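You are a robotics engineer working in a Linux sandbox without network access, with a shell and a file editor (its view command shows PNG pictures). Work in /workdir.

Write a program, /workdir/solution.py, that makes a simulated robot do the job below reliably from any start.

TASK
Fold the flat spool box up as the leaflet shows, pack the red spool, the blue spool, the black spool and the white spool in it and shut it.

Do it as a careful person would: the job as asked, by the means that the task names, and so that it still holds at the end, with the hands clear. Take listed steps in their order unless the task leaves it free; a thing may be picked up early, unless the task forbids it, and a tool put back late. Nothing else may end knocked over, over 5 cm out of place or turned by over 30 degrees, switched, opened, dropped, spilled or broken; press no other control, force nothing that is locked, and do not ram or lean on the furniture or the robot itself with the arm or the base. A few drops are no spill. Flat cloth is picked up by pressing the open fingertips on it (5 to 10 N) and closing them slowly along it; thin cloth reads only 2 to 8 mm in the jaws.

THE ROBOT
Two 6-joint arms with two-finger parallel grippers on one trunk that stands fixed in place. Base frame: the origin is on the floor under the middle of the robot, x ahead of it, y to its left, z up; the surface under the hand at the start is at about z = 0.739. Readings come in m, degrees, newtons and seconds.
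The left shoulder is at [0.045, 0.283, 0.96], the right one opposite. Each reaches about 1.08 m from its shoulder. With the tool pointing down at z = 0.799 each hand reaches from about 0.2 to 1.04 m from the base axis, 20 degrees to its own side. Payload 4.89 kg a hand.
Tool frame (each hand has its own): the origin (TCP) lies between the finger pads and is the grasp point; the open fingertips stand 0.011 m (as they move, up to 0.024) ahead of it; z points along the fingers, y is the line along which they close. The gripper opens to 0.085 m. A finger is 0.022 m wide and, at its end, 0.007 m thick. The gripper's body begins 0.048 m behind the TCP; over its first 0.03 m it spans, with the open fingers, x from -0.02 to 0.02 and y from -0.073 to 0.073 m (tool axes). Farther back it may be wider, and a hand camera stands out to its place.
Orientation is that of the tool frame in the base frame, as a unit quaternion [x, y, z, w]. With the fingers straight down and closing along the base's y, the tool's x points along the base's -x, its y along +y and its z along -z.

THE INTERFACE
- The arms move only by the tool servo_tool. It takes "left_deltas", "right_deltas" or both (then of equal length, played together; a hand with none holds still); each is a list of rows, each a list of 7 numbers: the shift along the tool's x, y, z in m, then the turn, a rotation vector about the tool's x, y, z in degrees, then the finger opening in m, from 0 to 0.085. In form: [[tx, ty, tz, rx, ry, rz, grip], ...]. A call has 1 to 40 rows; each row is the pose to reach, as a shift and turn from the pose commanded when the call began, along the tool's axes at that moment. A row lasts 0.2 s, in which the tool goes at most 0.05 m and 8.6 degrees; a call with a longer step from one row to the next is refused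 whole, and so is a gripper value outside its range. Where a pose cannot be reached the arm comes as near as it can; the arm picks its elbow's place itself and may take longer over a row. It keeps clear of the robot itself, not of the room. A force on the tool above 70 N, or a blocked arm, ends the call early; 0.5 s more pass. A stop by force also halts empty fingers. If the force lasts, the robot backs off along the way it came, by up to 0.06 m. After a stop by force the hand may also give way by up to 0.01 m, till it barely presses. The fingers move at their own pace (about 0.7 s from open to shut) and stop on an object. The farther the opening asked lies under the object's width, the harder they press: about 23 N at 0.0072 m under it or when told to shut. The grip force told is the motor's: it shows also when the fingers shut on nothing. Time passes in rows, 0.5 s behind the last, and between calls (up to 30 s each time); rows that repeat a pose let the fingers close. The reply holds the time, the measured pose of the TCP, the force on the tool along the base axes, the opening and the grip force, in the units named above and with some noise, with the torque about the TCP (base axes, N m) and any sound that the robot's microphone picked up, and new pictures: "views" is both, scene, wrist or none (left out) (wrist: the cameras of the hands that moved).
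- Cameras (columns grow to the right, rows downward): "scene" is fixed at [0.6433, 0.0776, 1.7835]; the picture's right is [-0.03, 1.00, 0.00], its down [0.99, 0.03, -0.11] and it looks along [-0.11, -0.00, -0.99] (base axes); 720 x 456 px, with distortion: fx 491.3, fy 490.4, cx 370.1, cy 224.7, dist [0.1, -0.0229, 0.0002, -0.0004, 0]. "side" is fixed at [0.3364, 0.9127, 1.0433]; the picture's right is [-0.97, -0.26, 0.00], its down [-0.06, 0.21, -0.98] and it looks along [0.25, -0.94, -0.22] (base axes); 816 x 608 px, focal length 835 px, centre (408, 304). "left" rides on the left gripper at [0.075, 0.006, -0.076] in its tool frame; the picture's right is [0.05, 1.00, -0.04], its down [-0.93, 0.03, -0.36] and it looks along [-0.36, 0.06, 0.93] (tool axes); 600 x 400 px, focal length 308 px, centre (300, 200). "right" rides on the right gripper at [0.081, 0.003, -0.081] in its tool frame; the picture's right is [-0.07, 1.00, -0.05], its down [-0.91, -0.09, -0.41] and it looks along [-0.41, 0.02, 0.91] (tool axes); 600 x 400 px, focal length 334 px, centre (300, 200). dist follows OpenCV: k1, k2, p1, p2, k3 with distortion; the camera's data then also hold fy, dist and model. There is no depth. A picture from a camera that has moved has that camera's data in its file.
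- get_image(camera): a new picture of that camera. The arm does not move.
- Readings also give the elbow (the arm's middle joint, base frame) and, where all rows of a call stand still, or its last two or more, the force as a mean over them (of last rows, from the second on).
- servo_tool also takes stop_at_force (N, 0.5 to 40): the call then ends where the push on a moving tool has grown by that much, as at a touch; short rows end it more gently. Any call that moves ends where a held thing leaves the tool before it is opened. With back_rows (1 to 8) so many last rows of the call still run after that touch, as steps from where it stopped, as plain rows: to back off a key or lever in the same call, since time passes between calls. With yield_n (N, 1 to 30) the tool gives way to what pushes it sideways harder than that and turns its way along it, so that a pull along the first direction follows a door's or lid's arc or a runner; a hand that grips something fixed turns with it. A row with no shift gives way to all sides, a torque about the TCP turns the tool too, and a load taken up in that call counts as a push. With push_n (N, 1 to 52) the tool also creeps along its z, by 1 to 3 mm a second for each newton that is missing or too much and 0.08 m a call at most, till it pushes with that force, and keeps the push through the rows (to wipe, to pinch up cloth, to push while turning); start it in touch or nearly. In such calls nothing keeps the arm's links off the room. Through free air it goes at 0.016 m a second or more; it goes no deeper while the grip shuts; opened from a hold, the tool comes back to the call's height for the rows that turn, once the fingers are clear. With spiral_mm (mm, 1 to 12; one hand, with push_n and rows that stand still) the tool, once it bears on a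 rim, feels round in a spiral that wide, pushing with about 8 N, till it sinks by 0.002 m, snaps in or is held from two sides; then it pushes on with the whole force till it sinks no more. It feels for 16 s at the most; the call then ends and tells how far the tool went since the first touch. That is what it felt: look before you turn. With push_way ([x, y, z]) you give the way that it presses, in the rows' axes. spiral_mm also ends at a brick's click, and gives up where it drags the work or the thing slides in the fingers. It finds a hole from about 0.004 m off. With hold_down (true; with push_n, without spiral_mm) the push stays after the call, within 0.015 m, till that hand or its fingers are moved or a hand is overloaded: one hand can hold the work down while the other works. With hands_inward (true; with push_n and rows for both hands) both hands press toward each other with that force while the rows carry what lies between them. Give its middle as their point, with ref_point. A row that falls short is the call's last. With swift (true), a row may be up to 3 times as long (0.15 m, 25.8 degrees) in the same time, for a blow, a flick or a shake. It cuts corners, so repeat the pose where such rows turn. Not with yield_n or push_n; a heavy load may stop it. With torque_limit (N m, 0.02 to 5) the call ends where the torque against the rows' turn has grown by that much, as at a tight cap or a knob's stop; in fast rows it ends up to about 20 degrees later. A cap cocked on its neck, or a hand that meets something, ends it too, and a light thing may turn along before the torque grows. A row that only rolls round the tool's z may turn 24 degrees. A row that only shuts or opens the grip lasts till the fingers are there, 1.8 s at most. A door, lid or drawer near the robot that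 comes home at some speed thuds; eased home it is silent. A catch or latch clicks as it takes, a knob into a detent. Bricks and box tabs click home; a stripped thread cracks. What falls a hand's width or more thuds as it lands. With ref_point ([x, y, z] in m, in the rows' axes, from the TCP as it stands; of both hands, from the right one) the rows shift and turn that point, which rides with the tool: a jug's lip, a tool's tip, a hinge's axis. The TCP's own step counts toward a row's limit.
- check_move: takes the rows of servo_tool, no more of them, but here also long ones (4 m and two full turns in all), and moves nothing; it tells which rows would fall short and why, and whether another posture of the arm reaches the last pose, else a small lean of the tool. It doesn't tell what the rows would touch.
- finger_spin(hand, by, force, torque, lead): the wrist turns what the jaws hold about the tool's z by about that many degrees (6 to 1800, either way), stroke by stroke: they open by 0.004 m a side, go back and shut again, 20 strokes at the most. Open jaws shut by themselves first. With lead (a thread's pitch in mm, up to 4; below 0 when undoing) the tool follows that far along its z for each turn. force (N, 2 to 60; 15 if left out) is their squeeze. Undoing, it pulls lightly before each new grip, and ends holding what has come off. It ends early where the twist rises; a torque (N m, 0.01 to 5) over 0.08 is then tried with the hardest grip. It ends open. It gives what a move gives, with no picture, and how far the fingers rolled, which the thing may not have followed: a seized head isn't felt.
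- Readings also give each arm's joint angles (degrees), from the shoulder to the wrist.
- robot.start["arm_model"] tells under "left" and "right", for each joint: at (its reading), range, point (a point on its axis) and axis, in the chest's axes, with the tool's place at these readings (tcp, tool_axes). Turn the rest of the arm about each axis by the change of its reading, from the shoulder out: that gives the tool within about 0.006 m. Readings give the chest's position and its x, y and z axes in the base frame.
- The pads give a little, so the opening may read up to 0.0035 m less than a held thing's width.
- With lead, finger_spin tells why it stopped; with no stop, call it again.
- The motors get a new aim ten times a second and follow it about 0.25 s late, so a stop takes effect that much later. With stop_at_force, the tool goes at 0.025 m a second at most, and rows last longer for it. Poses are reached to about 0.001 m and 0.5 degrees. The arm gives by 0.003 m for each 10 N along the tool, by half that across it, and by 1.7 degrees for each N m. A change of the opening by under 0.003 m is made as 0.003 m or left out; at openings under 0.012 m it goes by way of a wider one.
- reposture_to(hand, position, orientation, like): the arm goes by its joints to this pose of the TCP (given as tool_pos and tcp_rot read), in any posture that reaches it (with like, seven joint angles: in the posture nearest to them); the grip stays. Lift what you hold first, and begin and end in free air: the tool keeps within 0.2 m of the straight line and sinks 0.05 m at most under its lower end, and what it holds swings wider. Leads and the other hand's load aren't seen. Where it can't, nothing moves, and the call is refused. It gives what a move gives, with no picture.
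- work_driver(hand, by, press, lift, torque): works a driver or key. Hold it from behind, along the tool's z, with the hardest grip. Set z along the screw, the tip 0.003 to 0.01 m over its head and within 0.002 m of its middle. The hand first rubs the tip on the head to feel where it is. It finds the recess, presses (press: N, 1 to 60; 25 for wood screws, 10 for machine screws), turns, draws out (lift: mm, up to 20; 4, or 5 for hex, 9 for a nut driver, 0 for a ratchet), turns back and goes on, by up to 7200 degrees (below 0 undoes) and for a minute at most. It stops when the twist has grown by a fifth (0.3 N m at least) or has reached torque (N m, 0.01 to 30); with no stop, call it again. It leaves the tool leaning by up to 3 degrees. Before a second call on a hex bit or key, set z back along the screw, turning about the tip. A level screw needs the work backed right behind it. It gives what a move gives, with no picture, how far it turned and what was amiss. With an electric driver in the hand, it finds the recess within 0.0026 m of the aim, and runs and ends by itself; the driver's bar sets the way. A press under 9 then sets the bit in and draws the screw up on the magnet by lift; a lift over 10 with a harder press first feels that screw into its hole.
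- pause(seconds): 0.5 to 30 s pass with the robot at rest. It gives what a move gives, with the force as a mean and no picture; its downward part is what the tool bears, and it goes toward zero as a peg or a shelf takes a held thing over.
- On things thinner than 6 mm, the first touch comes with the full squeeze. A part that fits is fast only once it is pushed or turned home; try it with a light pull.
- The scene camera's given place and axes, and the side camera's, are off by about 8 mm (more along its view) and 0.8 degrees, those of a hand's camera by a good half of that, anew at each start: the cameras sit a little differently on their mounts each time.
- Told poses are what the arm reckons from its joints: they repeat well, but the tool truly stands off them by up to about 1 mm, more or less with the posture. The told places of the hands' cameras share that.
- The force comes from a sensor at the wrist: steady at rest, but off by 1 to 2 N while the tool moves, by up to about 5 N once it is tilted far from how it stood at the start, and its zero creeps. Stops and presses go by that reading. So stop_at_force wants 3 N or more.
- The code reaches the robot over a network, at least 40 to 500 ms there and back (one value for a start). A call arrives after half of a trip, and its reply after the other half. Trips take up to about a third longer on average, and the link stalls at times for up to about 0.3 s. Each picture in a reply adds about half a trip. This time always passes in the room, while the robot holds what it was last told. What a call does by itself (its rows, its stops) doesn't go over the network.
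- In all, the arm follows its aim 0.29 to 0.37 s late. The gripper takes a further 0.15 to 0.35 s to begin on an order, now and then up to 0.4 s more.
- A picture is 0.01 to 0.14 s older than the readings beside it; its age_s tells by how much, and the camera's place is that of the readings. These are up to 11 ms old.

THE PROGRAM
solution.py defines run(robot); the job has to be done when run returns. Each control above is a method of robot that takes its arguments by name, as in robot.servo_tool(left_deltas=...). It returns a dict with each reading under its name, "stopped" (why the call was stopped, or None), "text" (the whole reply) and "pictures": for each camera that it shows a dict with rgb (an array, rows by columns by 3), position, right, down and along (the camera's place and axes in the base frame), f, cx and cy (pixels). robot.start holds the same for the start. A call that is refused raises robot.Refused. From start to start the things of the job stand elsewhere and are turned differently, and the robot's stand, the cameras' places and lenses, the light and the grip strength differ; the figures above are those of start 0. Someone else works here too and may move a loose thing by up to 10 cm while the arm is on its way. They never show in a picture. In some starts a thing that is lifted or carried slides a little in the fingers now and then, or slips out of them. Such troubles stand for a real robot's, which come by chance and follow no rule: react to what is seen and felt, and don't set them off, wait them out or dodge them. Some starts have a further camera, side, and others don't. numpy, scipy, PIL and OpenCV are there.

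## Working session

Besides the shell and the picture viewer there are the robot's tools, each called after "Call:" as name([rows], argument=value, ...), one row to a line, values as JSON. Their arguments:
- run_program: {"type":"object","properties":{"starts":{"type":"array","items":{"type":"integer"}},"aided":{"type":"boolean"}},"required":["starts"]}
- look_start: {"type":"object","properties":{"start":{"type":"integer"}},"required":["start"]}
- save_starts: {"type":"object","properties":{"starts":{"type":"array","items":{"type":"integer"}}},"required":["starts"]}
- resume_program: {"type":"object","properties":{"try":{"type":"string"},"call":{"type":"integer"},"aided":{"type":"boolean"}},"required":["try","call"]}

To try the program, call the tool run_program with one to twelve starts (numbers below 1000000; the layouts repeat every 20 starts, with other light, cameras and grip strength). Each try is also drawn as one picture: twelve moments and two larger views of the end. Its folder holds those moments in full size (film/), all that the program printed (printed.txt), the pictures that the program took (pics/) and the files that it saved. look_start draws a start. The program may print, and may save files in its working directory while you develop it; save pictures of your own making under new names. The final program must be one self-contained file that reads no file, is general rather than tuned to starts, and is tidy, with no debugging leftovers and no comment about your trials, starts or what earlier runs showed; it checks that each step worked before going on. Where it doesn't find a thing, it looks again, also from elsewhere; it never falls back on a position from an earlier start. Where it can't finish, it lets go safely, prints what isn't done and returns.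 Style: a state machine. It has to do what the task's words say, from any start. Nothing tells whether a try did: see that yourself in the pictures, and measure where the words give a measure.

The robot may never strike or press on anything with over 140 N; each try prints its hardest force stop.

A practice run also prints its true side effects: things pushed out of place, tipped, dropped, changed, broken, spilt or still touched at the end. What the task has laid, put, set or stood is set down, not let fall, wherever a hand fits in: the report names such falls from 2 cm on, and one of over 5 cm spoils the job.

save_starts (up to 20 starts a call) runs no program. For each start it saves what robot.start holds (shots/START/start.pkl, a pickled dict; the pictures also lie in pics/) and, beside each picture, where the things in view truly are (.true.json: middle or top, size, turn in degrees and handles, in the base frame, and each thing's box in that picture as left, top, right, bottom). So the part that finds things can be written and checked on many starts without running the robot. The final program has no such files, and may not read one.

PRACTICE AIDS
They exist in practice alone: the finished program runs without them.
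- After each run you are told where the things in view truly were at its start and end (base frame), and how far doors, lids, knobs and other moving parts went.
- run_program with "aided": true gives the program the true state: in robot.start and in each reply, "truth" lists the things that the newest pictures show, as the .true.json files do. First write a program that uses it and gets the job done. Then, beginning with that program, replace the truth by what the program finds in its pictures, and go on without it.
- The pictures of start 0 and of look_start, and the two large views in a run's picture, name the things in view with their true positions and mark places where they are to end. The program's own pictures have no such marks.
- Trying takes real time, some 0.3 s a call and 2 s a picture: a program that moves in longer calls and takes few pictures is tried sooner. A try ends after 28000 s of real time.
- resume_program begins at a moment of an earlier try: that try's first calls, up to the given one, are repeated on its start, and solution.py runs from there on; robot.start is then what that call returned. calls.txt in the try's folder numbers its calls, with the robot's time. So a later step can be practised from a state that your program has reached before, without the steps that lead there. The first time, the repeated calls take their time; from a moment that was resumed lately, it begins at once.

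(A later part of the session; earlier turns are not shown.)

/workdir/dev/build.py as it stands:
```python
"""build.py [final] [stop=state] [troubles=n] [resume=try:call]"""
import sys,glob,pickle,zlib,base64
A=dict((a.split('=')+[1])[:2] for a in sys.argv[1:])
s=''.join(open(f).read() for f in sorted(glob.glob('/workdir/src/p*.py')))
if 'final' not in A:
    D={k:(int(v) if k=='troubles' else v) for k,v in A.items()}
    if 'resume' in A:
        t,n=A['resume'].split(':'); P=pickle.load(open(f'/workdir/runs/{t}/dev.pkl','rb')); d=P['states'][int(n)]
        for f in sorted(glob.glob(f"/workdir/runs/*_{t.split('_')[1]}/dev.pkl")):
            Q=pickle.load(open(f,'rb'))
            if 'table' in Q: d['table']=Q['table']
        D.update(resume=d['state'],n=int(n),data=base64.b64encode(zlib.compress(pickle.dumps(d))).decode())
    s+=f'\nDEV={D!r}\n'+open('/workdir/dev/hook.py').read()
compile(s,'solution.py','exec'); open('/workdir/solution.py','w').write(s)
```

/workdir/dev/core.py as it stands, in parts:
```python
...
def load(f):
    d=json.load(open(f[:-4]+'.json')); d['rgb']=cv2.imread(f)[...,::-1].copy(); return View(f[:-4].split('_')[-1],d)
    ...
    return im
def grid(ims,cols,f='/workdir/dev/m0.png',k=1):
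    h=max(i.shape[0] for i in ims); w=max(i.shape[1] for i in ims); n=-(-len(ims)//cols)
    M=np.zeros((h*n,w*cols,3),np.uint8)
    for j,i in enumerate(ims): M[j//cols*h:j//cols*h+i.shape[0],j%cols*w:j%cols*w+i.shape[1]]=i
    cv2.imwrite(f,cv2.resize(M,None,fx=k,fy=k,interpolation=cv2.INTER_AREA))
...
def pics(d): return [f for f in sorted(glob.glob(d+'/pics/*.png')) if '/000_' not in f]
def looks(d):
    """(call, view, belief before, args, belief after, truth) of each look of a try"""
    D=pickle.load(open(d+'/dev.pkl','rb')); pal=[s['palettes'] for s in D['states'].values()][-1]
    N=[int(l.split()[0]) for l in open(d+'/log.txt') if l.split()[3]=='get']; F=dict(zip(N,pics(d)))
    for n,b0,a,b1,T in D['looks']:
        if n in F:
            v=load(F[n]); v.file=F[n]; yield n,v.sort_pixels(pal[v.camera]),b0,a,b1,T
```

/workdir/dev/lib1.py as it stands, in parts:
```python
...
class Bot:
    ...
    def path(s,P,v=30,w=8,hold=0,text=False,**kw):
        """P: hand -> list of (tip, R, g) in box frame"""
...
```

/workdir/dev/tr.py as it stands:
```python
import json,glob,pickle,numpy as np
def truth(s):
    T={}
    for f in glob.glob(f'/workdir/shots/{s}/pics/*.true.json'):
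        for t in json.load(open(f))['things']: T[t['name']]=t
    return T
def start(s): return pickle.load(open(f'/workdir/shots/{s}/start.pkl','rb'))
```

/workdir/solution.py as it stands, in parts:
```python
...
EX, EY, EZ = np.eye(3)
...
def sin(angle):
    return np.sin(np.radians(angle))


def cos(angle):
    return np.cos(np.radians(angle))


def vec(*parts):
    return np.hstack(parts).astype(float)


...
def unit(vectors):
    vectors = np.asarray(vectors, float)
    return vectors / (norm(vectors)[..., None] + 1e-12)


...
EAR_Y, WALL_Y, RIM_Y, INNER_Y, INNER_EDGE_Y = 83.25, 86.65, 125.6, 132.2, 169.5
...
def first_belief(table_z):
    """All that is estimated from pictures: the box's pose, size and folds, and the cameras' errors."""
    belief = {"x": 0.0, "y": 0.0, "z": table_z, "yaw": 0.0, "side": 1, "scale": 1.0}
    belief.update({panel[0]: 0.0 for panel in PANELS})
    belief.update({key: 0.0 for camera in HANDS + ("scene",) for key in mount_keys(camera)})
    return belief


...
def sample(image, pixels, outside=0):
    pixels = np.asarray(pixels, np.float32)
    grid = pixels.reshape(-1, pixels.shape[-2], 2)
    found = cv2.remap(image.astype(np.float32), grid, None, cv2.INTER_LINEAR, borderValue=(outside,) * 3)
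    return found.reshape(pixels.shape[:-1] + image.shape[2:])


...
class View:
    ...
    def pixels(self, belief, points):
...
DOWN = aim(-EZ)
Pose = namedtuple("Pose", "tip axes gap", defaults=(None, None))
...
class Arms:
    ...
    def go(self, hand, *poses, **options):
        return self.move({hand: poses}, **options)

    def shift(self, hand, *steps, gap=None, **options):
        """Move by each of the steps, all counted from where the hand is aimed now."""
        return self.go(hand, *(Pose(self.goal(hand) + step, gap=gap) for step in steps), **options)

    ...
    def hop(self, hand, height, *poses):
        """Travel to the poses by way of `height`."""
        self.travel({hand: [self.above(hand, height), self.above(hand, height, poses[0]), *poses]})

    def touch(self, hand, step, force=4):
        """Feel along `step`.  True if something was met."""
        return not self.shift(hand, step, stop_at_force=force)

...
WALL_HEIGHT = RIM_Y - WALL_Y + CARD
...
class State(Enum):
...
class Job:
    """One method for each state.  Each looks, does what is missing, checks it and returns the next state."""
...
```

```bash
cd /workdir && python3 dev/build.py resume=036_start11:170 trace=exp stop=back_ears && python3 - <<'E'
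s=open('/workdir/solution.py').read()
s=s.replace("\nDEV=",'''
def exp(self):
    arms,hand=self.arms,self.front_hand
    arms.hop(hand, 70, Pose(vec(0, 4.5 - WALL_Y, WALL_HEIGHT + 12), DOWN, 0))
    for f in (18,24,30,36):
        arms.touch(hand, -15 * EZ)
        arms.shift(hand, 0 * EZ, rest=25, push_n=f)
        arms.go(hand, Pose(vec(0, 4.5 - WALL_Y, WALL_HEIGHT + 8)), rest=3)
    return State.BACK_EARS
Job.roll=exp
DEV=''')
open('/workdir/solution.py','w').write(s)
E
python3 - <<'E'
import sys; sys.path.insert(0,'/workdir/dev')
exec(open('/workdir/dev/core.py').read())
ims=[]
for d in sorted(glob.glob('/workdir/runs/04[23]_*')+glob.glob('/workdir/runs/036_*')):
    D=pickle.load(open(d+'/dev.pkl','rb')); L=[l[-1]['leaflet'] for l in D['looks'] if 'leaflet' in l[-1]]
    if not L: continue
    c=np.array(L[0]['centre'])*1000; y=L[0]['yaw']; best=None
    u=vec(cos(y),sin(y),0); v=unit(vec(-sin(y)*193,cos(y)*193,265))
    P=c+np.linspace(-215,215,300)[None,:,None]*u+np.linspace(170,-170,236)[:,None,None]*v
    for f in pics(d)[:13]:
        V=load(f); im=sample(V.rgb,V.pixels(first_belief(0),P)); sc=(im.sum(-1)>0).mean()**6*np.abs(cv2.Laplacian(cv2.GaussianBlur(im,(0,0),.8),-1)).mean()
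        if best is None or sc>best[0]: best=sc,im
    im=best[1][...,::-1].astype(np.uint8).copy(); cv2.putText(im,d.split('start')[1],(2,14),0,.5,(0,0,255),2); ims.append(im)
print(len(ims)); grid(ims[:16],4)
E
```

```text
6
```

Call:
resume_program(try="039_start11", call=213, aided=true)

```text
start 11: the program ran to its end; ended at 552 s after 28 calls; force stops 0; side effects: reel box is still touched; picture: runs/044_start11/film.png
truly, at the start (base frame, m): flat spool box middle [0.61, 0.093, 0.745], turned 6.0 degrees; red spool middle [0.812, 0.125, 0.757], turned -21.0 degrees; flat spool box inside top [0.61, 0.094, 0.747], turned 6.0 degrees; blue spool middle [0.754, -0.163, 0.757], turned 177.0 degrees; black spool middle [0.829, 0.429, 0.757], turned 22.0 degrees; white spool middle [0.815, 0.254, 0.757], turned -63.0 degrees; flat spool box lid flap middle [0.576, 0.395, 0.745], turned to 0.0 degrees (shut 90.0, open 0.0); flat spool box left front ear middle [0.522, -0.025, 0.745], turned to 0.0 degrees (shut 90.0, open 0.0); flat spool box inner wall middle [0.627, -0.058, 0.745], turned to 0.0 degrees (shut 90.0, open 0.0); flat spool box wall top middle [0.625, -0.036, 0.745], turned to 0.0 degrees (shut 90.0, open 0.0); flat spool box lid middle [0.587, 0.299, 0.745], turned to 0.0 degrees (shut 90.0, open 0.0); flat spool box right lid wing middle [0.678, 0.312, 0.745], turned to 0.0 degrees (shut 90.0, open 0.0); flat spool box front wall middle [0.622, -0.013, 0.745], turned to -0.0 degrees (shut 90.0, open 0.0); flat spool box left lid wing middle [0.496, 0.291, 0.745], turned to 0.0 degrees (shut 90.0, open 0.0); flat spool box left side middle [0.51, 0.081, 0.745], turned to 0.0 degrees (shut 90.0, open 0.0); flat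 spool box right front ear middle [0.723, -0.003, 0.745], turned to 0.0 degrees (shut 90.0, open 0.0)
truly, at the end (base frame, m): flat spool box middle [0.654, -0.07, 0.745], turned 0.0 degrees; red spool middle [0.567, -0.288, 0.757], turned -21.0 degrees; flat spool box inside top [0.654, -0.069, 0.747], turned 0.0 degrees; blue spool middle [0.859, -0.184, 0.757], turned 177.0 degrees; black spool middle [0.752, -0.312, 0.757], turned 21.0 degrees; white spool middle [0.832, -0.272, 0.757], turned -63.0 degrees; flat spool box wall top middle [0.654, -0.154, 0.784], turned to 93.7 degrees (shut 90.0, open 0.0); flat spool box back wall middle [0.653, 0.036, 0.745], turned to 0.0 degrees (shut 90.0, open 0.0); flat spool box front wall middle [0.654, -0.157, 0.765], turned to 89.3 degrees (shut 90.0, open 0.0); flat spool box inner wall middle [0.654, -0.15, 0.765], turned to 85.3 degrees (shut 90.0, open 0.0); flat spool box right front ear middle [0.711, -0.154, 0.765], turned to 89.5 degrees (shut 90.0, open 0.0); flat spool box right back ear middle [0.737, 0.035, 0.765], turned to -5.9 degrees (shut 90.0, open 0.0); flat spool box left back ear middle [0.566, 0.034, 0.765], turned to -14.2 degrees (shut 90.0, open 0.0); flat spool box right side middle [0.735, -0.07, 0.765], turned to 89.6 degrees (shut 90.0, open 0.0); flat spool box left side middle [0.572, -0.07, 0.765], turned to 89.6 degrees (shut 90.0, open 0.0); flat spool box lid middle [0.653, 0.137, 0.745], turned to -0.0 degrees (shut 90.0, open 0.0)
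truly, parts that move: flat spool box lid flap turns from 90 (shut) to 0 (open) degrees: 0 at the start, 0 to 0 on the way, 0 at the end; flat spool box left front ear turns from 90 (shut) to 0 (open) degrees: 0 at the start, 0 to 101.2 on the way, 89.5 at the end; flat spool box inner wall turns from 90 (shut) to 0 (open) degrees: 0 at the start, 0 to 100.2 on the way, 85.3 at the end; flat spool box wall top turns from 90 (shut) to 0 (open) degrees: 0 at the start, 0 to 97.6 on the way, 93.7 at the end; flat spool box lid turns from 90 (shut) to 0 (open) degrees: 0 at the start, 0 to 0 on the way, -0 at the end; flat spool box right lid wing turns from 90 (shut) to 0 (open) degrees: 0 at the start, 0 to 0 on the way, 0 at the end; flat spool box front wall turns from 90 (shut) to 0 (open) degrees: -0 at the start, -0 to 91.4 on the way, 89.3 at the end; flat spool box left lid wing turns from 90 (shut) to 0 (open) degrees: 0 at the start, 0 to 0 on the way, 0 at the end
0 t 0
171 r[ -2.7 -81.7 50. ] F[0.4 0.3 0.1] g0.0 > 89.3 80.7 98.1 89.5 89.5  
173 r[ -2.6 -80.5 42.7] F[ 0.2 -0.2 0.5] g0.0 > 89.3 81.9 97.0 89.5 89.5 STOP 
175 r[ -2.4 -81. 41.5] F[-3.3 1.1 16.9] g0.0 > 89.5 86.6 92.4 89.5 89.5  
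177 r[ -0.6 -82. 46.9] F[ 0.8 0.3 -0.5] g0.0 > 89.2 86.6 92.4 89.5 89.5  
179 r[ -0.3 -82.1 42.1] F[0.4 0.2 0.2] g0.0 > 89.2 86.8 92.1 89.5 89.5 STOP 
181 r[ -0.7 -81.7 41.2] F[-5.3 0.5 23.5] g0.0 > 89.7 90.1 88.9 89.9 89.9  
183 r[ -0.6 -82.9 45.7] F[ 0.6 0.7 -0.1] g0.0 > 89.2 90.1 88.8 89.5 89.5  
185 r[ -1. -82.2 41.8] F[0.3 0.5 0. ] g0.0 > 89.2 90.3 88.7 89.5 89.5 STOP 
187 r[ -1. -81.9 41. ] F[-7.2 -0. 30.4] g0.0 > 90.7 90.4 88.6 91.1 91.1  
189 r[ -0.9 -82.7 45.4] F[ 0.2 0.5 -0.1] g0.0 > 89.2 90.5 88.5 89.5 89.5  
191 r[ -0.7 -82.8 41.4] F[0.4 0.6 0.1] g0.0 > 89.2 90.6 88.4 89.5 89.5 STOP 
193 r[ -1.1 -81.9 40.7] F[-8.8 -0.5 37. ] g0.0 > 90.7 93.5 85.4 90.1 90.1  
195 r[ -1.2 -83.7 44.7] F[ 0.2 1. -0.4] g0.0 > 89.3 93.7 85.3 89.5 89.5  
end 196 550.4
............................................................................................................................................................................................................................................................................................................................................................................................................................................................................................................................................................................................................................................................................................................................................................................................................................................................................................................................................................................................................................................................................................................................................................................................................................................................................................................................................................................................................................................................................................................................................................
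```

View /workdir/dev/m0.png

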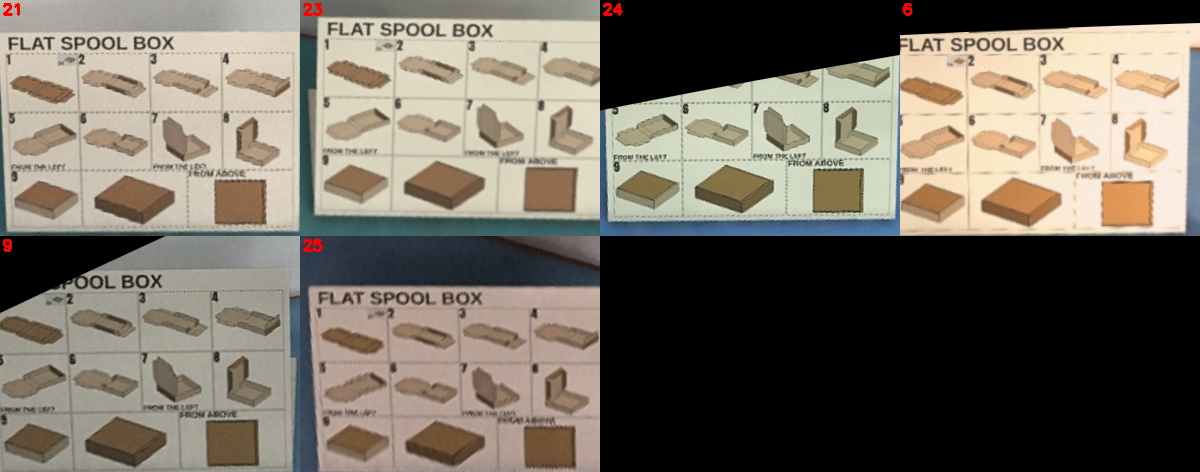

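```bash
cd /workdir && wc -l src/*.py && cat src/p6_job.py
```

```text
   65 src/p0_head.py
  100 src/p1_model.py
  165 src/p2_vision.py
  269 src/p3_table.py
  165 src/p4_arms.py
  267 src/p5_folds.py
  582 src/p6_job.py
 1613 total
# ------------------------------------------------------------------------------------------------
# The job
# ------------------------------------------------------------------------------------------------

ROUGH_TABLE_Z = 739.0
HOME = {hand: Pose(vec(450, 500 * side, 300), DOWN, OPEN) for hand, side in ARM_SIDE.items()}
POSE_SLACK = {"x": 8, "y": 8, "yaw": 2}
FRONT_VIEW = viewpoint(vec(-25, -90, 280), vec(0, -65, 0))
EAR_VIEW = viewpoint(vec(-25, -45, 250), vec(0, -25, 0))
BACK_VIEW = viewpoint(vec(-25, 180, 300), vec(0, 160, 0))
LID_VIEW = viewpoint(vec(-25, 230, 400), vec(0, 110, 0))
FLAP_VIEW = viewpoint(vec(-25, -70, 330), vec(0, 80, 0))
SHUT_VIEW = viewpoint(vec(-25, 300, 270), vec(0, 60, 0))
LOOKOUTS = ((580, (450, 170)), (660, (380, 140)), (520, (540, 250)), (720, (500, 200)))
NEST_MIDDLE = vec(0, 2)
NESTS = [NEST_MIDDLE + (x, y) for y in (35, -35) for x in (-35, 35)]
GRASP_HEIGHT = 4.0
HALF_SPAN = SIDE_EDGE_X + FINGER_HALF_WIDTH
RAISED, BUCKLED, SPRUNG, ROLLED = (dict(zip(("front", "rim", "inner"), angles))
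                                   for angles in ((46, 14, 1), (9, 68, 1), (52, 55, 40), (90, 90, 90)))
LID_STAGES = ((90, 90), (90, 80), (90, 70), (80, 50), (50, 45), (36, 4))
TRIES = 4


def lid_folds(back, lid):
    """The folds of a lid that is partly shut; near the end the sides hold its wings upright."""
    return {"back": back, "lid": lid, **{("wing", s): 87 if back + lid > 155 else 58 for s in (FAR, NEAR)}}


def tries(done, complaint):
    """Count off attempts until `done()` holds."""
    for attempt in range(TRIES + 1):
        if done():
            return
        if attempt == TRIES:
            raise Trouble(complaint)
        yield attempt


class State(Enum):
    SURVEY = "find the box and the spools"
    CLEAR = "move the spools out of the way"
    PLACE = "lay the flat box square to the robot"
    SIDES = "fold the sides up"
    FRONT_EARS = "fold the front ears in"
    FRONT_WALL = "raise the front wall"
    ROLL = "roll the inner wall over and lock its tabs"
    BACK_EARS = "fold the back ears in"
    BACK_WALL = "raise the back wall"
    WINGS = "fold the lid's wings"
    FLAP = "fold the lid's flap"
    PACK = "pack the spools"
    SHUT = "shut the lid"
    DONE = "done"


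class Job:
    """One method for each state.  Each looks, does what is missing, checks it and returns the next state."""

    def __init__(self, robot):
        self.arms = Arms(robot)
        self.belief = first_belief(ROUGH_TABLE_Z)
        self.palettes = {}
        self.table = None
        self.spools = {}
        self.lookouts = cycle(LOOKOUTS)
        self.holder = None
        self.carrier = self.picked_at = None

    @property
    def lid_hand(self):
        return "left" if self.belief["side"] > 0 else "right"

    @property
    def front_hand(self):
        return "right" if self.belief["side"] > 0 else "left"

    def use_table_frame(self):
        self.arms.frame = Frame(z=self.belief["z"])

    def use_box_frame(self):
        self.arms.frame = box_frame(self.belief)

    def go_home(self, *hands):
        frame = self.arms.frame
        self.use_table_frame()
        away = [hand for hand in hands if norm(self.arms.goal(hand) - HOME[hand].tip) > 20]
        if away:
            self.arms.travel({hand: [self.arms.above(hand, 240), HOME[hand]] for hand in away})
        if self.holder in hands:
            self.holder = None
        self.arms.frame = frame

    # Looking

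    def view(self, camera):
        return self.arms.view(camera).sort_pixels(self.palettes[camera])

    def overview(self):
        """Pictures of the whole table from the scene camera and from both hands, each time from elsewhere."""
        x, ys = next(self.lookouts)
        self.go_home(*HANDS)
        self.use_table_frame()
        views = [self.arms.view("scene")]
        for y in ys:
            self.arms.travel({hand: [Pose(vec(x, side * y, 330), aim(vec(-0.2, 0, -1)), OPEN)]
                              for hand, side in ARM_SIDE.items()})
            views += [self.arms.view(hand) for hand in HANDS]
        return views

    def note_spools(self, views):
        self.spools = name_spools([spool for view in views for spool in find_spools(view, self.belief)])

    def look(self, hand, pose, *guesses):
        """Look at the box from `pose`.  The guesses are other ways in which it may be folded than believed."""
        self.use_box_frame()
        pose = self.arms.reachable(hand, pose)
        if norm(self.arms.goal(hand) - pose.tip) > 15:
            self.arms.hop(hand, min(pose.tip[2], 230), pose)
        view = self.view(hand)
        slack = {**POSE_SLACK, **{name: 1.0 for name, *_ in PANELS if self.belief[name]},
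                 **{fold: 10 for guess in guesses for fold in guess}}
        fits = [fit_box([view], {**self.belief, **guess}, slack, 8) for guess in ({}, *guesses)]
        belief, _ = max(fits, key=lambda fit: fit[1] + 8 * (fit is fits[0]))
        if outline_seen(view, belief) < 0.45:
            raise Trouble("the box is not where it was")
        self.belief = belief
        self.use_box_frame()
        return view

    def angle(self, hand, pose, fold, *guesses):
        self.look(hand, pose, *({fold: guess} for guess in guesses if self.belief[fold]))
        return self.belief[fold]

    def expect(self, fold, angle):
        """Note the angle at which a fold is about to be left.  Returns the one that it has now."""
        now, self.belief[fold] = self.belief[fold], angle
        return now

    def height_of(self, fold):
        return by_panel(box_corners(self.belief))[fold][:, 2].max() - self.belief["z"] - CARD

    def look_again(self):
        """Find the box and the spools anew, wherever they are now."""
        views = [view.sort_pixels(self.palettes[view.camera]) for view in self.overview()]
        self.go_home(*HANDS)
        tints = {camera: palette[0] for camera, palette in self.palettes.items()}
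        rough = find_box(views, self.belief, tints, self.belief["yaw"] + np.arange(-90, 91, 5))
        fits = [fit_box(views, start, {"x": 30, "y": 30, "yaw": 8}) for start in (self.belief, rough) if start]
        self.belief = max(fits, key=lambda fit: fit[1])[0]
        self.note_spools(views)

    # Handling

    def hold(self, hand):
        """Press the box's floor on the table with this hand, which leans out of the other's way."""
        self.use_box_frame()
        if self.holder == hand:
            return
        at_lid = hand == self.lid_hand
        self.go_home(self.front_hand if at_lid else self.lid_hand)
        self.look(hand, BACK_VIEW if at_lid else FRONT_VIEW)
        y, lean = (55, 25) if at_lid else (-5, -20)
        self.arms.hop(hand, 120, Pose(vec(0, y, 14), aim(vec(0, -sin(lean), -cos(lean))), 0))
        if not self.arms.touch(hand, -18 * EZ):
            raise Trouble("the box's floor was not felt")
        self.arms.shift(hand, 0 * EZ, rest=5, push_n=35, push_way=-EZ, hold_down=True)
        self.holder = hand

    def raise_lip(self, hand, pose, leaf, push, angle, folds):
        """Bend a flat leaf till a finger can get under its edge.  `folds` is how it should look then."""
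        for attempt in tries(lambda: self.height_of(list(folds)[-1]) > 5, "an edge does not come off the table"):
            bend_lip(self.arms, hand, leaf, push + 2 * attempt, angle)
            self.belief.update(folds)
            self.look(hand, pose, dict.fromkeys(folds, 0))

    def other_spools(self, colour):
        return [spool for name, spool in self.spools.items() if name != colour]

    def grasp_axes(self, colour, place):
        obstacles = self.other_spools(colour)
        if self.belief["front"] > 45:
            walls = box_frame(self.belief).to_base(rectangle(-SIDE_X, SIDE_X, -EAR_Y, WALL_Y))
            obstacles += [(point[:2], CARD) for point in walls]
        return self.table.grasp_axes(self.spools[colour]._replace(place=place), obstacles)

    def spot_spool(self, hand, colour):
        """Hover over a spool, following it if it was moved."""
        for height in (100, 100, 200, 100, 100):
            place, here = self.spools[colour].place, self.arms.goal(hand)
            via = Pose(vec(self.table.way(hand, here[:2], place)[19], here[2]), self.grasp_axes(colour, place), OPEN)
            self.arms.hop(hand, 100, *(self.arms.above(hand, height, via._replace(tip=tip))
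                                       for tip in (via.tip, vec(place, 0))))
            seen = recognise(colour, find_spools(self.view(hand), self.belief, place, (170, 170), 1.0), self.spools)
            if seen:
                self.spools[colour] = seen
                if norm(seen.place - place) < 30 and height == 100:
                    return seen
        del self.spools[colour]
        raise Trouble(f"the {colour} spool is not where it was")

    def holds(self, hand, colour):
        return abs(self.arms.gap(hand) - 2 * self.spools[colour].radius + 1) < 5.5

    def grasp_spool(self, hand, colour):
        self.use_table_frame()
        for _ in range(TRIES):
            place, radius, *_ = self.spot_spool(hand, colour)
            self.arms.travel({hand: [Pose(vec(place, 75), self.grasp_axes(colour, place), 2 * (radius + GRASP_PLAY)),
                                     Pose(vec(place, WALL_HEIGHT + 8))]})
            self.arms.touch(hand, vec(place, GRASP_HEIGHT) - self.arms.goal(hand))
            if self.arms.goal(hand)[2] < SPOOL_HEIGHT / 2:
                self.arms.shift(hand, 0 * EZ, gap=2 * radius - 12, rest=3)
                if self.holds(hand, colour):
                    self.carrier, self.picked_at = hand, Pose(vec(place, 0), self.arms.aimed[hand][1])
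                    return
                self.arms.shift(hand, 0 * EZ, gap=2 * (radius + GRASP_PLAY), rest=2)
        raise Trouble(f"the {colour} spool could not be grasped")

    def carry_spool(self, colour, goal, axes):
        """Carry the grasped spool to `goal`, just so high that it may sag in the fingers.  False if it slipped out."""
        others = self.other_spools(colour)
        way = self.table.way(self.carrier, self.spools[colour].place, goal, others)
        height = CARD + SPOOL_HEIGHT + 3
        if any(norm(way - spool.place).min() < 75 for spool in others):
            height = 2 * SPOOL_HEIGHT + 3
        if self.belief["front"] > 45 and self.table.lack(to_box(self.belief), way, 50).any():
            height = WALL_HEIGHT + SPOOL_HEIGHT + 3
        lifted = Pose(vec(way[0], height))
        return self.carry_through(colour, lifted, lifted, Pose(vec(way[19], height)), Pose(vec(goal, height), axes))

    def carry_through(self, colour, *poses):
        self.use_table_frame()
        arrived = self.arms.go(self.carrier, *poses, pace=25)
        self.spools[colour] = self.spools[colour]._replace(place=self.arms.tip(self.carrier)[:2])
        if not self.holds(self.carrier, colour):
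            print(f"The {colour} spool slipped out of the fingers.")
            self.release()
            return False
        if not arrived:
            raise Trouble(f"the {colour} spool was stopped on its way")
        return True

    def release(self):
        hand, self.carrier = self.carrier, None
        self.arms.shift(hand, 0.5 * EZ, gap=max(self.arms.gap(hand), 50) + 10, rest=2)
        self.arms.travel({hand: [Pose(vec(self.arms.goal(hand)[:2], 80))]})

    def set_down(self):
        """Lower the carried spool till it stands.  If something is under it, take it back instead."""
        arms, hand = self.arms, self.carrier
        arms.touch(hand, (1 - arms.goal(hand)[2]) * EZ)
        if arms.goal(hand)[2] > SPOOL_HEIGHT + 2:
            arms.hop(hand, 80, nudged(self.picked_at, 70 * EZ))
            arms.touch(hand, -69 * EZ)
            self.release()
            raise Trouble("something stands where the spool was to go")
        self.release()

    def let_go(self):
        """Set down what is held and take both hands clear."""
        self.use_table_frame()
        if self.carrier:
            with suppress(Trouble):
                self.set_down()
        for hand in sorted(HANDS, key=lambda hand: hand == self.holder):
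            if self.arms.goal(hand)[2] < 230:
                back = -self.arms.measured(hand)[1][:, 2]
                with suppress(Trouble):
                    self.arms.shift(hand, 5 * back, gap=max(self.arms.gap(hand), 12), rest=2)
                    self.arms.shift(hand, 60 * back, pace=15)
        self.go_home(*HANDS)

    # The states

    def survey(self):
        views = self.overview()
        cameras = ("scene",) + HANDS

        def of(camera):
            return [view for view in views if view.camera == camera]

        def calibrate(slack, reach):
            self.palettes = {camera: (tints[camera], card_tint(of(camera), self.belief)) for camera in cameras}
            for view in views:
                view.sort_pixels(self.palettes[view.camera])
            for camera in cameras:
                spread = vec(8, 8, 12, 0.8, 0.8, 0.8, 0.8) * (1 if camera == "scene" else 0.6)
                slack.update(zip(mount_keys(camera), spread))
            self.belief, support = fit_box(views, self.belief, slack, reach)
            if support < 60 * len(views):
                raise Trouble("the outline that was seen is not that of the box")

        self.belief = {**first_belief(ROUGH_TABLE_Z), "x": BEST_PLACE[0]}
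        tints = {camera: table_tint(of(camera), self.belief) for camera in cameras}
        rough = find_box(views, self.belief, tints, range(0, 360, 5))
        if rough is None:
            views += self.overview()[1:]
            rough = find_box(views, self.belief, tints, range(0, 360, 5))
        if rough is None:
            raise Trouble("the flat box was not found")
        self.belief = rough
        calibrate({"x": 20, "y": 20, "z": 8, "yaw": 5, "scale": 0.03}, 20)
        middle = vec(box_frame(self.belief).to_base(BALANCE_POINT)[:2], 0)
        for hand, other in (HANDS, HANDS[::-1]):
            self.go_home(other)
            side = ARM_SIDE[hand]
            for eye, roll in (((0, 0, 300), 80), ((-110, 0, 230), 0), ((0, 120 * side, 300), 0), ((0, 0, 300), -70)):
                pose = viewpoint(middle + eye, middle, turn(EZ, roll * side) @ -EX)
                with suppress(Trouble):
                    self.arms.travel({hand: [self.arms.reachable(hand, pose)]})
                views.append(self.arms.view(hand))
        calibrate({"x": 10, "y": 10, "z": 8, "yaw": 3, "scale": 0.03}, 12)
        self.belief["side"] = 1 if cos(self.belief["yaw"]) >= 0 else -1
        self.table = TableMap(views, self.belief)
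        self.note_spools(views[:5])
        return State.CLEAR

    def clear(self):
        side = self.belief["side"]
        spool_room = self.table.spool_room(self.table.blank_route(self.belief), side)
        for _ in range(3 * TRIES):
            self.need_spools()
            in_the_way = [name for name, spool in self.spools.items() if self.table.lack(spool_room, [spool.place], 5)[0]]
            if not in_the_way:
                return State.PLACE
            colour = min(in_the_way, key=lambda name: side * self.spools[name].place[1])
            start = self.spools[colour].place
            hand, other = self.front_hand, self.lid_hand
            if reach_left(hand, start) < min(0, reach_left(other, start)):
                hand, other = other, hand
            spots = [self.table.spool_spot(free, start, {hand, self.front_hand}, self.other_spools(colour))
                     for free in (spool_room, to_box(self.belief) - SPOOL_RADII[-1])[:1 + (hand == self.lid_hand)]]
            goal = next((spot for spot in spots if spot is not None), None)
            if goal is None:
                raise Trouble("there is no room for the spools")
            self.go_home(other)
            self.grasp_spool(hand, colour)
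            if self.carry_spool(colour, goal, self.grasp_axes(colour, goal)):
                self.set_down()
        raise Trouble("the spools do not stay out of the way")

    def need_spools(self):
        for colour in SPOOLS:
            if colour not in self.spools:
                raise Trouble(f"the {colour} spool was not found")

    def carriers(self, route):
        """The hand for each side edge of the blank, and how far it has to lean to reach it all along `route`."""
        frames = [pose_frame(pose, self.belief["side"]) for pose in route]

        def spare(s, hand):
            return min(reach_left(hand, frame.to_base(vec(s * HALF_SPAN, CARRY_GRIP_Y, 0))[:2]) for frame in frames)

        def strain(hands):
            crossing = -ARM_SIDE[hands[FAR]] * frames[0].axes[1, 0]
            return sum(max(0, 20 - spare(*pair)) for pair in hands.items()) + 10 * crossing + 400 * max(0, crossing - 0.25)

        hands = min((dict(zip((FAR, NEAR), pair)) for pair in (HANDS, HANDS[::-1])), key=strain)
        return hands, {s: np.clip(-0.3 * spare(s, hand), 0, 25) for s, hand in hands.items()}

    def place(self):
        middle = box_frame(self.belief).to_base(BALANCE_POINT)[:2]
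        other, looker = sorted(HANDS, key=lambda hand: reach_left(hand, middle))
        self.go_home(other)
        self.look(looker, viewpoint(BALANCE_POINT + 330 * EZ, BALANCE_POINT, -box_frame(self.belief).axes[0]))
        route = self.table.blank_route(self.belief)
        if len(route) == 1:
            return State.SIDES
        self.go_home(looker)
        arms, frame = self.arms, self.arms.frame
        hands, leans = self.carriers(route)
        axes = {hand: aim(vec(s * sin(leans[s]), 0, -cos(leans[s])), -EX * np.sign(frame.axes[0, 0]))
                for s, hand in hands.items()}
        for s, hand in hands.items():
            arms.hop(hand, 120, Pose(vec(s * (HALF_SPAN + 4), CARRY_GRIP_Y, 30), axes[hand], OPEN))
            arms.touch(hand, -32 * EZ)
        arms.move({hand: [Pose(arms.goal(hand))] for hand in HANDS}, rest=6, push_n=7, hands_inward=True)
        held = {hand: arms.goal(hand) for hand in HANDS}
        if abs(norm(arms.tip("left") - arms.tip("right")) - 2 * HALF_SPAN + 2) > 5:
            raise Trouble("the flat box is not between the hands")
        paths = {hand: [] for hand in HANDS}
        for pose, lift in [(pose, 5) for pose in route] + [(route[-1], 1)]:
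            there = box_frame({**self.belief, **dict(zip(("x", "y", "yaw"), pose))})
            for hand in HANDS:
                tip = frame.from_base(there.to_base(held[hand] + lift * EZ))
                paths[hand].append(Pose(tip, frame.axes.T @ there.axes @ axes[hand]))
        if not arms.move(paths, pace=10, rest=2):
            raise Trouble("the flat box was lost on the way")
        self.belief.update(zip(("x", "y", "yaw"), route[-1]))
        self.use_box_frame()
        arms.move({hand: [Pose(arms.goal(hand) + 6 * s * EX)] for s, hand in hands.items()}, pace=3)
        arms.travel({hand: [Pose(arms.goal(hand) + 100 * EZ)] for hand in HANDS})
        self.go_home(self.front_hand)
        self.look(self.lid_hand, BACK_VIEW)
        if len(self.table.blank_route(self.belief)) > 1:
            raise Trouble("the flat box did not come along")
        return State.SIDES

    def sides(self):
        self.hold(self.lid_hand)
        hand = self.front_hand
        for s in (FAR, NEAR):
            fold = "side", s
            for attempt in tries(lambda: self.angle(hand, FRONT_VIEW, fold, 50, 12) > 80, "a side does not stay up"):
                self.raise_lip(hand, FRONT_VIEW, SIDE_LEAF[s], 17, 32, {fold: 12})
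                fold_side(self.arms, hand, s, self.expect(fold, 87), 160 + 4 * attempt)
                self.belief.update({("front ear", s): -15, ("back ear", s): -15})
        return State.FRONT_EARS

    def fold_ears(self, hand, pose, name, end):
        def folded():
            view = self.look(hand, pose)
            if self.belief[name, s] > 0:
                self.belief[name, s] = ear_angle(view, self.belief, (name, s))
            return self.belief[name, s] > 72

        for s in (FAR, NEAR):
            for attempt in tries(folded, f"a {name} does not stay folded in"):
                self.expect((name, s), 85)
                fold_ear(self.arms, hand, s, end, 147 + 2 * attempt)

    def front_ears(self):
        self.hold(self.lid_hand)
        self.fold_ears(self.front_hand, EAR_VIEW, "front ear", -1)
        return State.FRONT_WALL

    def front_is_bent(self):
        return self.belief["rim"] + self.belief["inner"] > 45

    def front_wall(self):
        def raised():
            self.look(hand, FRONT_VIEW, *(({"front": 25}, {"front": 3}, BUCKLED) if self.belief["front"] else ()))
            return self.belief["front"] > 30 or self.front_is_bent()

        self.hold(self.lid_hand)
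        hand = self.front_hand
        for _ in tries(raised, "the front wall does not come up"):
            self.raise_lip(hand, FRONT_VIEW, INNER_LEAF, 14, 44, {"front": 3, "rim": 12, "inner": 1})
            raise_front(self.arms, hand, self.expect("front", RAISED["front"]))
        return State.ROLL

    def roll(self):
        def rolled():
            self.look(hand, FRONT_VIEW, RAISED, BUCKLED, SPRUNG)
            return self.belief["front"] > 80

        self.hold(self.lid_hand)
        hand = self.front_hand
        for _ in tries(rolled, "the inner wall does not stay rolled over"):
            self.arms.clicks = 0
            stand_up = stand_bent_wall if self.front_is_bent() else tip_inner_wall
            stand_up(self.arms, hand, self.belief["front"])
            roll_inner_wall(self.arms, hand)
            self.belief.update({**ROLLED, **{(name, s): 90 for name in ("side", "front ear") for s in (FAR, NEAR)}})
        for attempt in tries(lambda: self.arms.clicks >= 2, "the tabs do not click home"):
            press_rim(self.arms, hand, (0, 45, -45, 0)[attempt])
        if not rolled():
            raise Trouble("the front wall came open again")
        self.belief.update(ROLLED)
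        return State.BACK_EARS

    def back_ears(self):
        self.hold(self.front_hand)
        self.fold_ears(self.lid_hand, BACK_VIEW, "back ear", 1)
        return State.BACK_WALL

    def back_wall(self):
        self.hold(self.front_hand)
        hand = self.lid_hand
        for _ in tries(lambda: self.angle(hand, LID_VIEW, "back", 20, 0) > 30, "the back wall does not come up"):
            self.raise_lip(hand, BACK_VIEW, FLAP_LEAF, 15, 40, {"flap": 17})
            raise_back(self.arms, hand, self.expect("back", 38))
        return State.WINGS

    def wings(self):
        self.hold(self.front_hand)
        hand = self.lid_hand
        for s in (FAR, NEAR):
            fold = "wing", s
            for _ in tries(lambda: self.angle(hand, LID_VIEW, fold, 25, 0) > 40, "a wing of the lid does not fold"):
                fold_wing(self.arms, hand, s, self.belief["back"], self.expect(fold, 55), 100)
        return State.FLAP

    def flap(self):
        hand = self.lid_hand
        for _ in tries(lambda: self.belief["flap"] > 75, "the lid's flap does not fold"):
            self.hold(self.front_hand)
            fold_flap(self.arms, hand, self.belief["back"], self.belief["flap"])
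            crimp_flap(self.arms, hand, self.belief["back"], 152)
            self.go_home(hand)
            self.holder = None
            self.belief.update(lid=4, flap=92)
            self.angle(self.front_hand, FLAP_VIEW, "flap", 60, 20)
        return State.PACK

    def in_box_frame(self, spool):
        return box_frame(self.belief).from_base(vec(spool.place, 0))[:2]

    def packed(self):
        """The colours of the spools that are seen in the box, each in a corner."""
        view = self.look(self.lid_hand, LID_VIEW)
        sightings = [spool for spool in find_spools(view, self.belief, self.arms.frame.origin[:2], (125, 125), 1.0)
                     if np.abs(self.in_box_frame(spool)).max() < 62]
        inside = {colour: seen for colour in self.spools if (seen := recognise(colour, sightings, self.spools))}
        self.spools.update(inside)
        return {colour for colour, spool in inside.items() if np.abs(self.in_box_frame(spool) - NEST_MIDDLE).min() > 29}

    def pack(self):
        self.need_spools()
        self.go_home(self.front_hand)
        for colour in SPOOLS:
            for _ in tries(lambda: colour in self.packed(), f"the {colour} spool is not in the box"):
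                self.pack_spool(self.front_hand, colour)
                self.use_box_frame()
                self.arms.hop(self.front_hand, 100, Pose(vec(0, -200, 120)))
        return State.SHUT

    def pack_spool(self, hand, colour):
        def over(place):
            frame = box_frame(self.belief)
            axes = aim(-EZ, vec(-1, -np.sign(np.prod(nest - NEST_MIDDLE)), 0))
            return Pose(vec(frame.to_base(vec(place, 0))[:2], WALL_HEIGHT + SPOOL_HEIGHT + 3), frame.tool_axes(axes))

        taken = [self.in_box_frame(spool) for spool in self.other_spools(colour)]
        nest = max(NESTS, key=lambda nest: min(60, norm(taken - nest).min()))
        door = vec(nest[0], -WALL_Y - 75)
        self.grasp_spool(hand, colour)
        if self.carry_spool(colour, over(door).tip[:2], over(door).axes):
            self.look(self.lid_hand, LID_VIEW)
            if self.carry_through(colour, over(door), over(door), over(nest)):
                self.set_down()

    def shut(self):
        def is_shut():
            if self.belief["lid"] < 15:
                self.look(self.lid_hand, LID_VIEW)
            else:
                self.look(self.lid_hand, SHUT_VIEW, *(lid_folds(*pair) for pair in LID_STAGES))
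            return self.height_of("lid") < WALL_HEIGHT + 4

        for _ in tries(is_shut, "the lid does not stay shut"):
            back, lid = self.belief["back"], self.belief["lid"]
            if back + lid < 155:
                self.belief.update(lid_folds(90, 72))
                lower_lid(self.arms, {FAR: self.lid_hand, NEAR: self.front_hand}, back, lid)
            tuck_flap(self.arms, self.lid_hand, self.front_hand, self.belief["flap"])
            self.belief.update(lid_folds(90, 90))
            self.go_home(self.front_hand)
        self.go_home(self.lid_hand)
        return State.DONE

    def recover(self, state):
        """Take stock after a setback.  Returns the state to go on from."""
        self.let_go()
        if state is State.SURVEY:
            return state
        self.look_again()
        return State.CLEAR if self.belief["side", FAR] < 5 else state


def run(robot):
    job = Job(robot)
    state, setbacks, shaken = State.SURVEY, Counter(), False
    while state is not State.DONE and setbacks[state] < TRIES:
        try:
            if shaken:
                state, shaken = job.recover(state), False
            state = getattr(job, state.name.lower())()
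        except (Trouble, robot.Refused) as trouble:
            print(f"While trying to {state.value}: {trouble}")
            setbacks[state] += 1
            shaken = True
    if state is State.DONE:
        print("The box is folded, packed and shut.")
        return
    try:
        job.let_go()
    except (Trouble, robot.Refused) as trouble:
        print(f"The hands could not be taken fully clear: {trouble}")
    states = list(State)
    print("Not done: " + "; ".join(step.value for step in states[states.index(state):-1]))
```

```bash
cd /workdir && cat src/p0_head.py src/p4_arms.py && cat dev/ed.py dev/build.py
```

```text
"""Fold the flat spool box up, pack the four spools in it and shut it.

Lengths are in mm, angles in degrees and forces in newtons.  The box frame lies on the table
under the middle of the box's floor, with Y toward the lid, Z up and X toward the side wall that
is away from the robot while the box is folded.  It is left-handed where the lid points to the
robot's right, so that one set of motions serves both ways round.
"""
from collections import Counter, namedtuple
from contextlib import suppress
from enum import Enum
from itertools import cycle

import cv2
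import numpy as np
from scipy import ndimage
from scipy.optimize import linear_sum_assignment
from scipy.spatial import cKDTree
from scipy.spatial.transform import Rotation

EX, EY, EZ = np.eye(3)
HANDS = ("left", "right")
SPOOLS = ("red", "blue", "black", "white")
FAR, NEAR = 1, -1


class Trouble(Exception):
    """A step did not work out."""


def sin(angle):
    return np.sin(np.radians(angle))


def cos(angle):
    return np.cos(np.radians(angle))


def vec(*parts):
    return np.hstack(parts).astype(float)


def norm(vectors):
    return np.linalg.norm(vectors, axis=-1)


def unit(vectors):
    vectors = np.asarray(vectors, float)
    return vectors / (norm(vectors)[..., None] + 1e-12)


def wrap(angle, period=360):
    return (angle + period / 2) % period - period / 2


def turn(axis, angle):
    return cv2.Rodrigues(np.radians(angle) * np.asarray(axis, float))[0]


def aim(along, camera=-EX):
    """Tool axes for fingers that point `along`, with the hand's camera on the side `camera`."""
    z = unit(along)
    y = unit(np.cross(z, camera))
    return np.column_stack([np.cross(y, z), y, z])


# ------------------------------------------------------------------------------------------------
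# Moving
# ------------------------------------------------------------------------------------------------

OPEN = 85.0
FINGER_HALF_WIDTH, FINGER_THICKNESS = 11.0, 7.0
GIVE = vec(0.15, 0.15, 0.3)
MOST_ROWS = 40
ARM_LENGTH, WRIST_OFFSET, WRIST_LINK, HAND_LENGTH = 800.0, 133.0, 100.0, 260.0
CAMERA_PLACE, CAMERA_PITCH = vec(81, 0, -80), 29.0
DOWN = aim(-EZ)

Pose = namedtuple("Pose", "tip axes gap", defaults=(None, None))
Pose.__doc__ = "Where the point between the fingertips goes; axes and gap stay as they are where left out."


def tip_ahead(gap):
    """How far the fingertips stand ahead of the TCP."""
    return 24 - 57 * (1 - np.sqrt(1 - ((gap / 2 - 6) / 57) ** 2))


def nudged(pose, step):
    return pose._replace(tip=pose.tip + step)


def drawn_back(pose, distance):
    return nudged(pose, -distance * pose.axes[:, 2])


def viewpoint(eye, target, camera=-EX):
    """The pose in which the hand's camera stands at `eye` and has `target` in view above the fingers."""
    axes = aim(np.subtract(target, eye), camera) @ turn(EY, CAMERA_PITCH)
    return Pose(eye - axes @ CAMERA_PLACE + axes[:, 2] * tip_ahead(OPEN), axes, OPEN)


def turn_between(start, end):
    return Rotation.from_matrix(start.T @ end).as_rotvec(degrees=True)


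class Arms:
    """Moves the hands through poses that are given in `frame`."""

    def __init__(self, robot):
        self.robot = robot
        self.reading = robot.start
        self.frame = Frame()
        self.clicks = 0
        self.aimed = {hand: self.measured(hand) + (min(OPEN, self.gap(hand)),) for hand in HANDS}

    def measured(self, hand):
        return (1000 * np.asarray(self.reading[hand + "_tool_pos"], float),
                Rotation.from_quat(self.reading[hand + "_tcp_rot"]).as_matrix())

    def gap(self, hand):
        return 1000 * self.reading[hand + "_opening"]

    def force(self, hand):
        return np.asarray(self.reading[hand + "_ft_force"], float) @ self.frame.axes

    def tip(self, hand):
        """Where the fingertips are."""
        tcp, axes = self.measured(hand)
        return self.frame.from_base(tcp + axes[:, 2] * tip_ahead(self.aimed[hand][2]))

    def goal(self, hand):
        """Where the fingertips would be if nothing were in their way."""
        tcp, axes, gap = self.aimed[hand]
        return self.frame.from_base(tcp + axes[:, 2] * tip_ahead(gap))

    def reachable(self, hand, pose):
        """The pose, drawn toward the shoulder as far as the arm's length asks."""
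        along = self.aimed[hand][1][:, 2] if pose.axes is None else self.frame.axes @ pose.axes[:, 2]
        wrist = self.frame.to_base(pose.tip) - HAND_LENGTH * along - SHOULDER * (1, ARM_SIDE[hand], 1)
        out = unit(wrist * (1, 1, 0))
        link = WRIST_LINK * unit(np.cross(along, np.cross(EZ, out)))
        farthest = np.hypot(np.sqrt(ARM_LENGTH ** 2 - (wrist - link)[2] ** 2) + link @ out, WRIST_OFFSET)
        return nudged(pose, min(0, farthest - wrist @ out) * out @ self.frame.axes)

    def _rows(self, paths, pace):
        rows = {hand: [self.aimed[hand]] for hand in paths}
        for poses in zip(*paths.values()):
            legs = {}
            for hand, pose in zip(paths, poses):
                tcp, axes, gap = rows[hand][-1]
                gap = gap if pose.gap is None else min(pose.gap, OPEN)
                end = axes if pose.axes is None else self.frame.tool_axes(pose.axes)
                shift = self.frame.to_base(pose.tip) - end[:, 2] * tip_ahead(gap) - tcp
                legs[hand] = tcp, axes, shift, turn_between(axes, end), gap
            count = 1 + int(max(max(norm(leg[2]) / pace, norm(leg[3]) / 8) for leg in legs.values()))
            for hand, (tcp, axes, shift, swing, gap) in legs.items():
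                rows[hand] += [(tcp + part * shift, axes @ turn(swing, part), gap)
                               for part in np.arange(1, count + 1) / count]
        return {hand: rows[hand][1:] for hand in paths}

    def _deltas(self, hand, rows):
        start, axes, _ = self.aimed[hand]
        return [vec((tcp - start) @ axes / 1000, turn_between(axes, end), gap / 1000).tolist()
                for tcp, end, gap in rows]

    def _note(self, reading):
        self.reading = reading
        self.clicks += sum(line.count("click") for line in reading["text"].splitlines() if "heard" in line)

    def move(self, paths, pace=30, rest=0, **options):
        """Go through each hand's poses by `pace` a row, then stand for `rest` rows.  False if stopped."""
        rows = {hand: own + own[-1:] * rest for hand, own in self._rows(paths, pace).items()}
        leader = next(iter(paths))
        if "push_way" in options:
            options["push_way"] = (self.frame.axes @ options["push_way"] @ self.aimed[leader][1]).tolist()
        for first in range(0, len(rows[leader]), MOST_ROWS):
            batch = {hand: own[first:first + MOST_ROWS] for hand, own in rows.items()}
            self._note(self.robot.servo_tool(**{hand + "_deltas": self._deltas(hand, batch[hand]) for hand in paths},
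                                             **options))
            stopped, strayed = bool(self.reading["stopped"]), None
            leeway = 3 if "short by" in self.reading["text"] else 16
            for hand in paths:
                tcp, axes, gap = batch[hand][-1]
                place, attitude = self.measured(hand)
                unloaded = place - attitude @ (np.dot(self.reading[hand + "_ft_force"], attitude) * GIVE)
                askew = norm(turn_between(attitude, axes)) > 4
                if stopped or "push_n" in options:
                    tcp, axes = unloaded, attitude if askew else axes
                elif askew or norm(unloaded - tcp) > leeway:
                    tcp, axes, strayed = unloaded, attitude, hand
                self.aimed[hand] = tcp, axes, gap
            if strayed:
                raise Trouble(f"the {strayed} hand fell short of its aim")
            if stopped:
                return False
        return True

    def go(self, hand, *poses, **options):
        return self.move({hand: poses}, **options)

    def shift(self, hand, *steps, gap=None, **options):
        """Move by each of the steps, all counted from where the hand is aimed now."""
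        return self.go(hand, *(Pose(self.goal(hand) + step, gap=gap) for step in steps), **options)

    def travel(self, paths, pace=40):
        """Move through free air and come to rest."""
        if not self.move(paths, pace, rest=2):
            raise Trouble("a hand was stopped on its way: " + self.reading["stopped"])
        for hand in paths:
            self.aimed[hand] = self.measured(hand) + self.aimed[hand][2:]

    def above(self, hand, height, pose=None):
        """The pose, or else the hand's own, lifted to `height` at least."""
        pose = pose or Pose(self.goal(hand))
        return self.reachable(hand, nudged(pose, max(0, height - pose.tip[2]) * EZ))

    def hop(self, hand, height, *poses):
        """Travel to the poses by way of `height`."""
        self.travel({hand: [self.above(hand, height), self.above(hand, height, poses[0]), *poses]})

    def touch(self, hand, step, force=4):
        """Feel along `step`.  True if something was met."""
        return not self.shift(hand, step, stop_at_force=force)

    def pause(self, seconds):
        self._note(self.robot.pause(seconds=seconds))

    def view(self, hand):
        return View(hand, self.robot.get_image(camera=hand)["pictures"][hand])


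def sub(f,a,b,n=1):
    s=open(f).read(); assert s.count(a)>=1,(f,a); assert n==0 or s.count(a)==n,(f,a,s.count(a)); open(f,'w').write(s.replace(a,b))
def between(f,a,b,new):
    s=open(f).read(); i=s.index(a); j=s.index(b,i) if b else len(s); open(f,'w').write(s[:i]+new+s[j:])
H,M,V,T,A,F,J=['/workdir/src/'+n for n in('p0_head.py','p1_model.py','p2_vision.py','p3_table.py','p4_arms.py','p5_folds.py','p6_job.py')]
"""build.py [final] [stop=state] [troubles=n] [resume=try:call]"""
import sys,glob,pickle,zlib,base64
A=dict((a.split('=')+[1])[:2] for a in sys.argv[1:])
s=''.join(open(f).read() for f in sorted(glob.glob('/workdir/src/p*.py')))
if 'final' not in A:
    D={k:(int(v) if k=='troubles' else v) for k,v in A.items()}
    if 'resume' in A:
        t,n=A['resume'].split(':'); P=pickle.load(open(f'/workdir/runs/{t}/dev.pkl','rb')); d=P['states'][int(n)]
        for f in sorted(glob.glob(f"/workdir/runs/*_{t.split('_')[1]}/dev.pkl")):
            Q=pickle.load(open(f,'rb'))
            if 'table' in Q: d['table']=Q['table']
        D.update(resume=d['state'],n=int(n),data=base64.b64encode(zlib.compress(pickle.dumps(d))).decode())
    s+=f'\nDEV={D!r}\n'+open('/workdir/dev/hook.py').read()
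compile(s,'solution.py','exec'); open('/workdir/solution.py','w').write(s)
```

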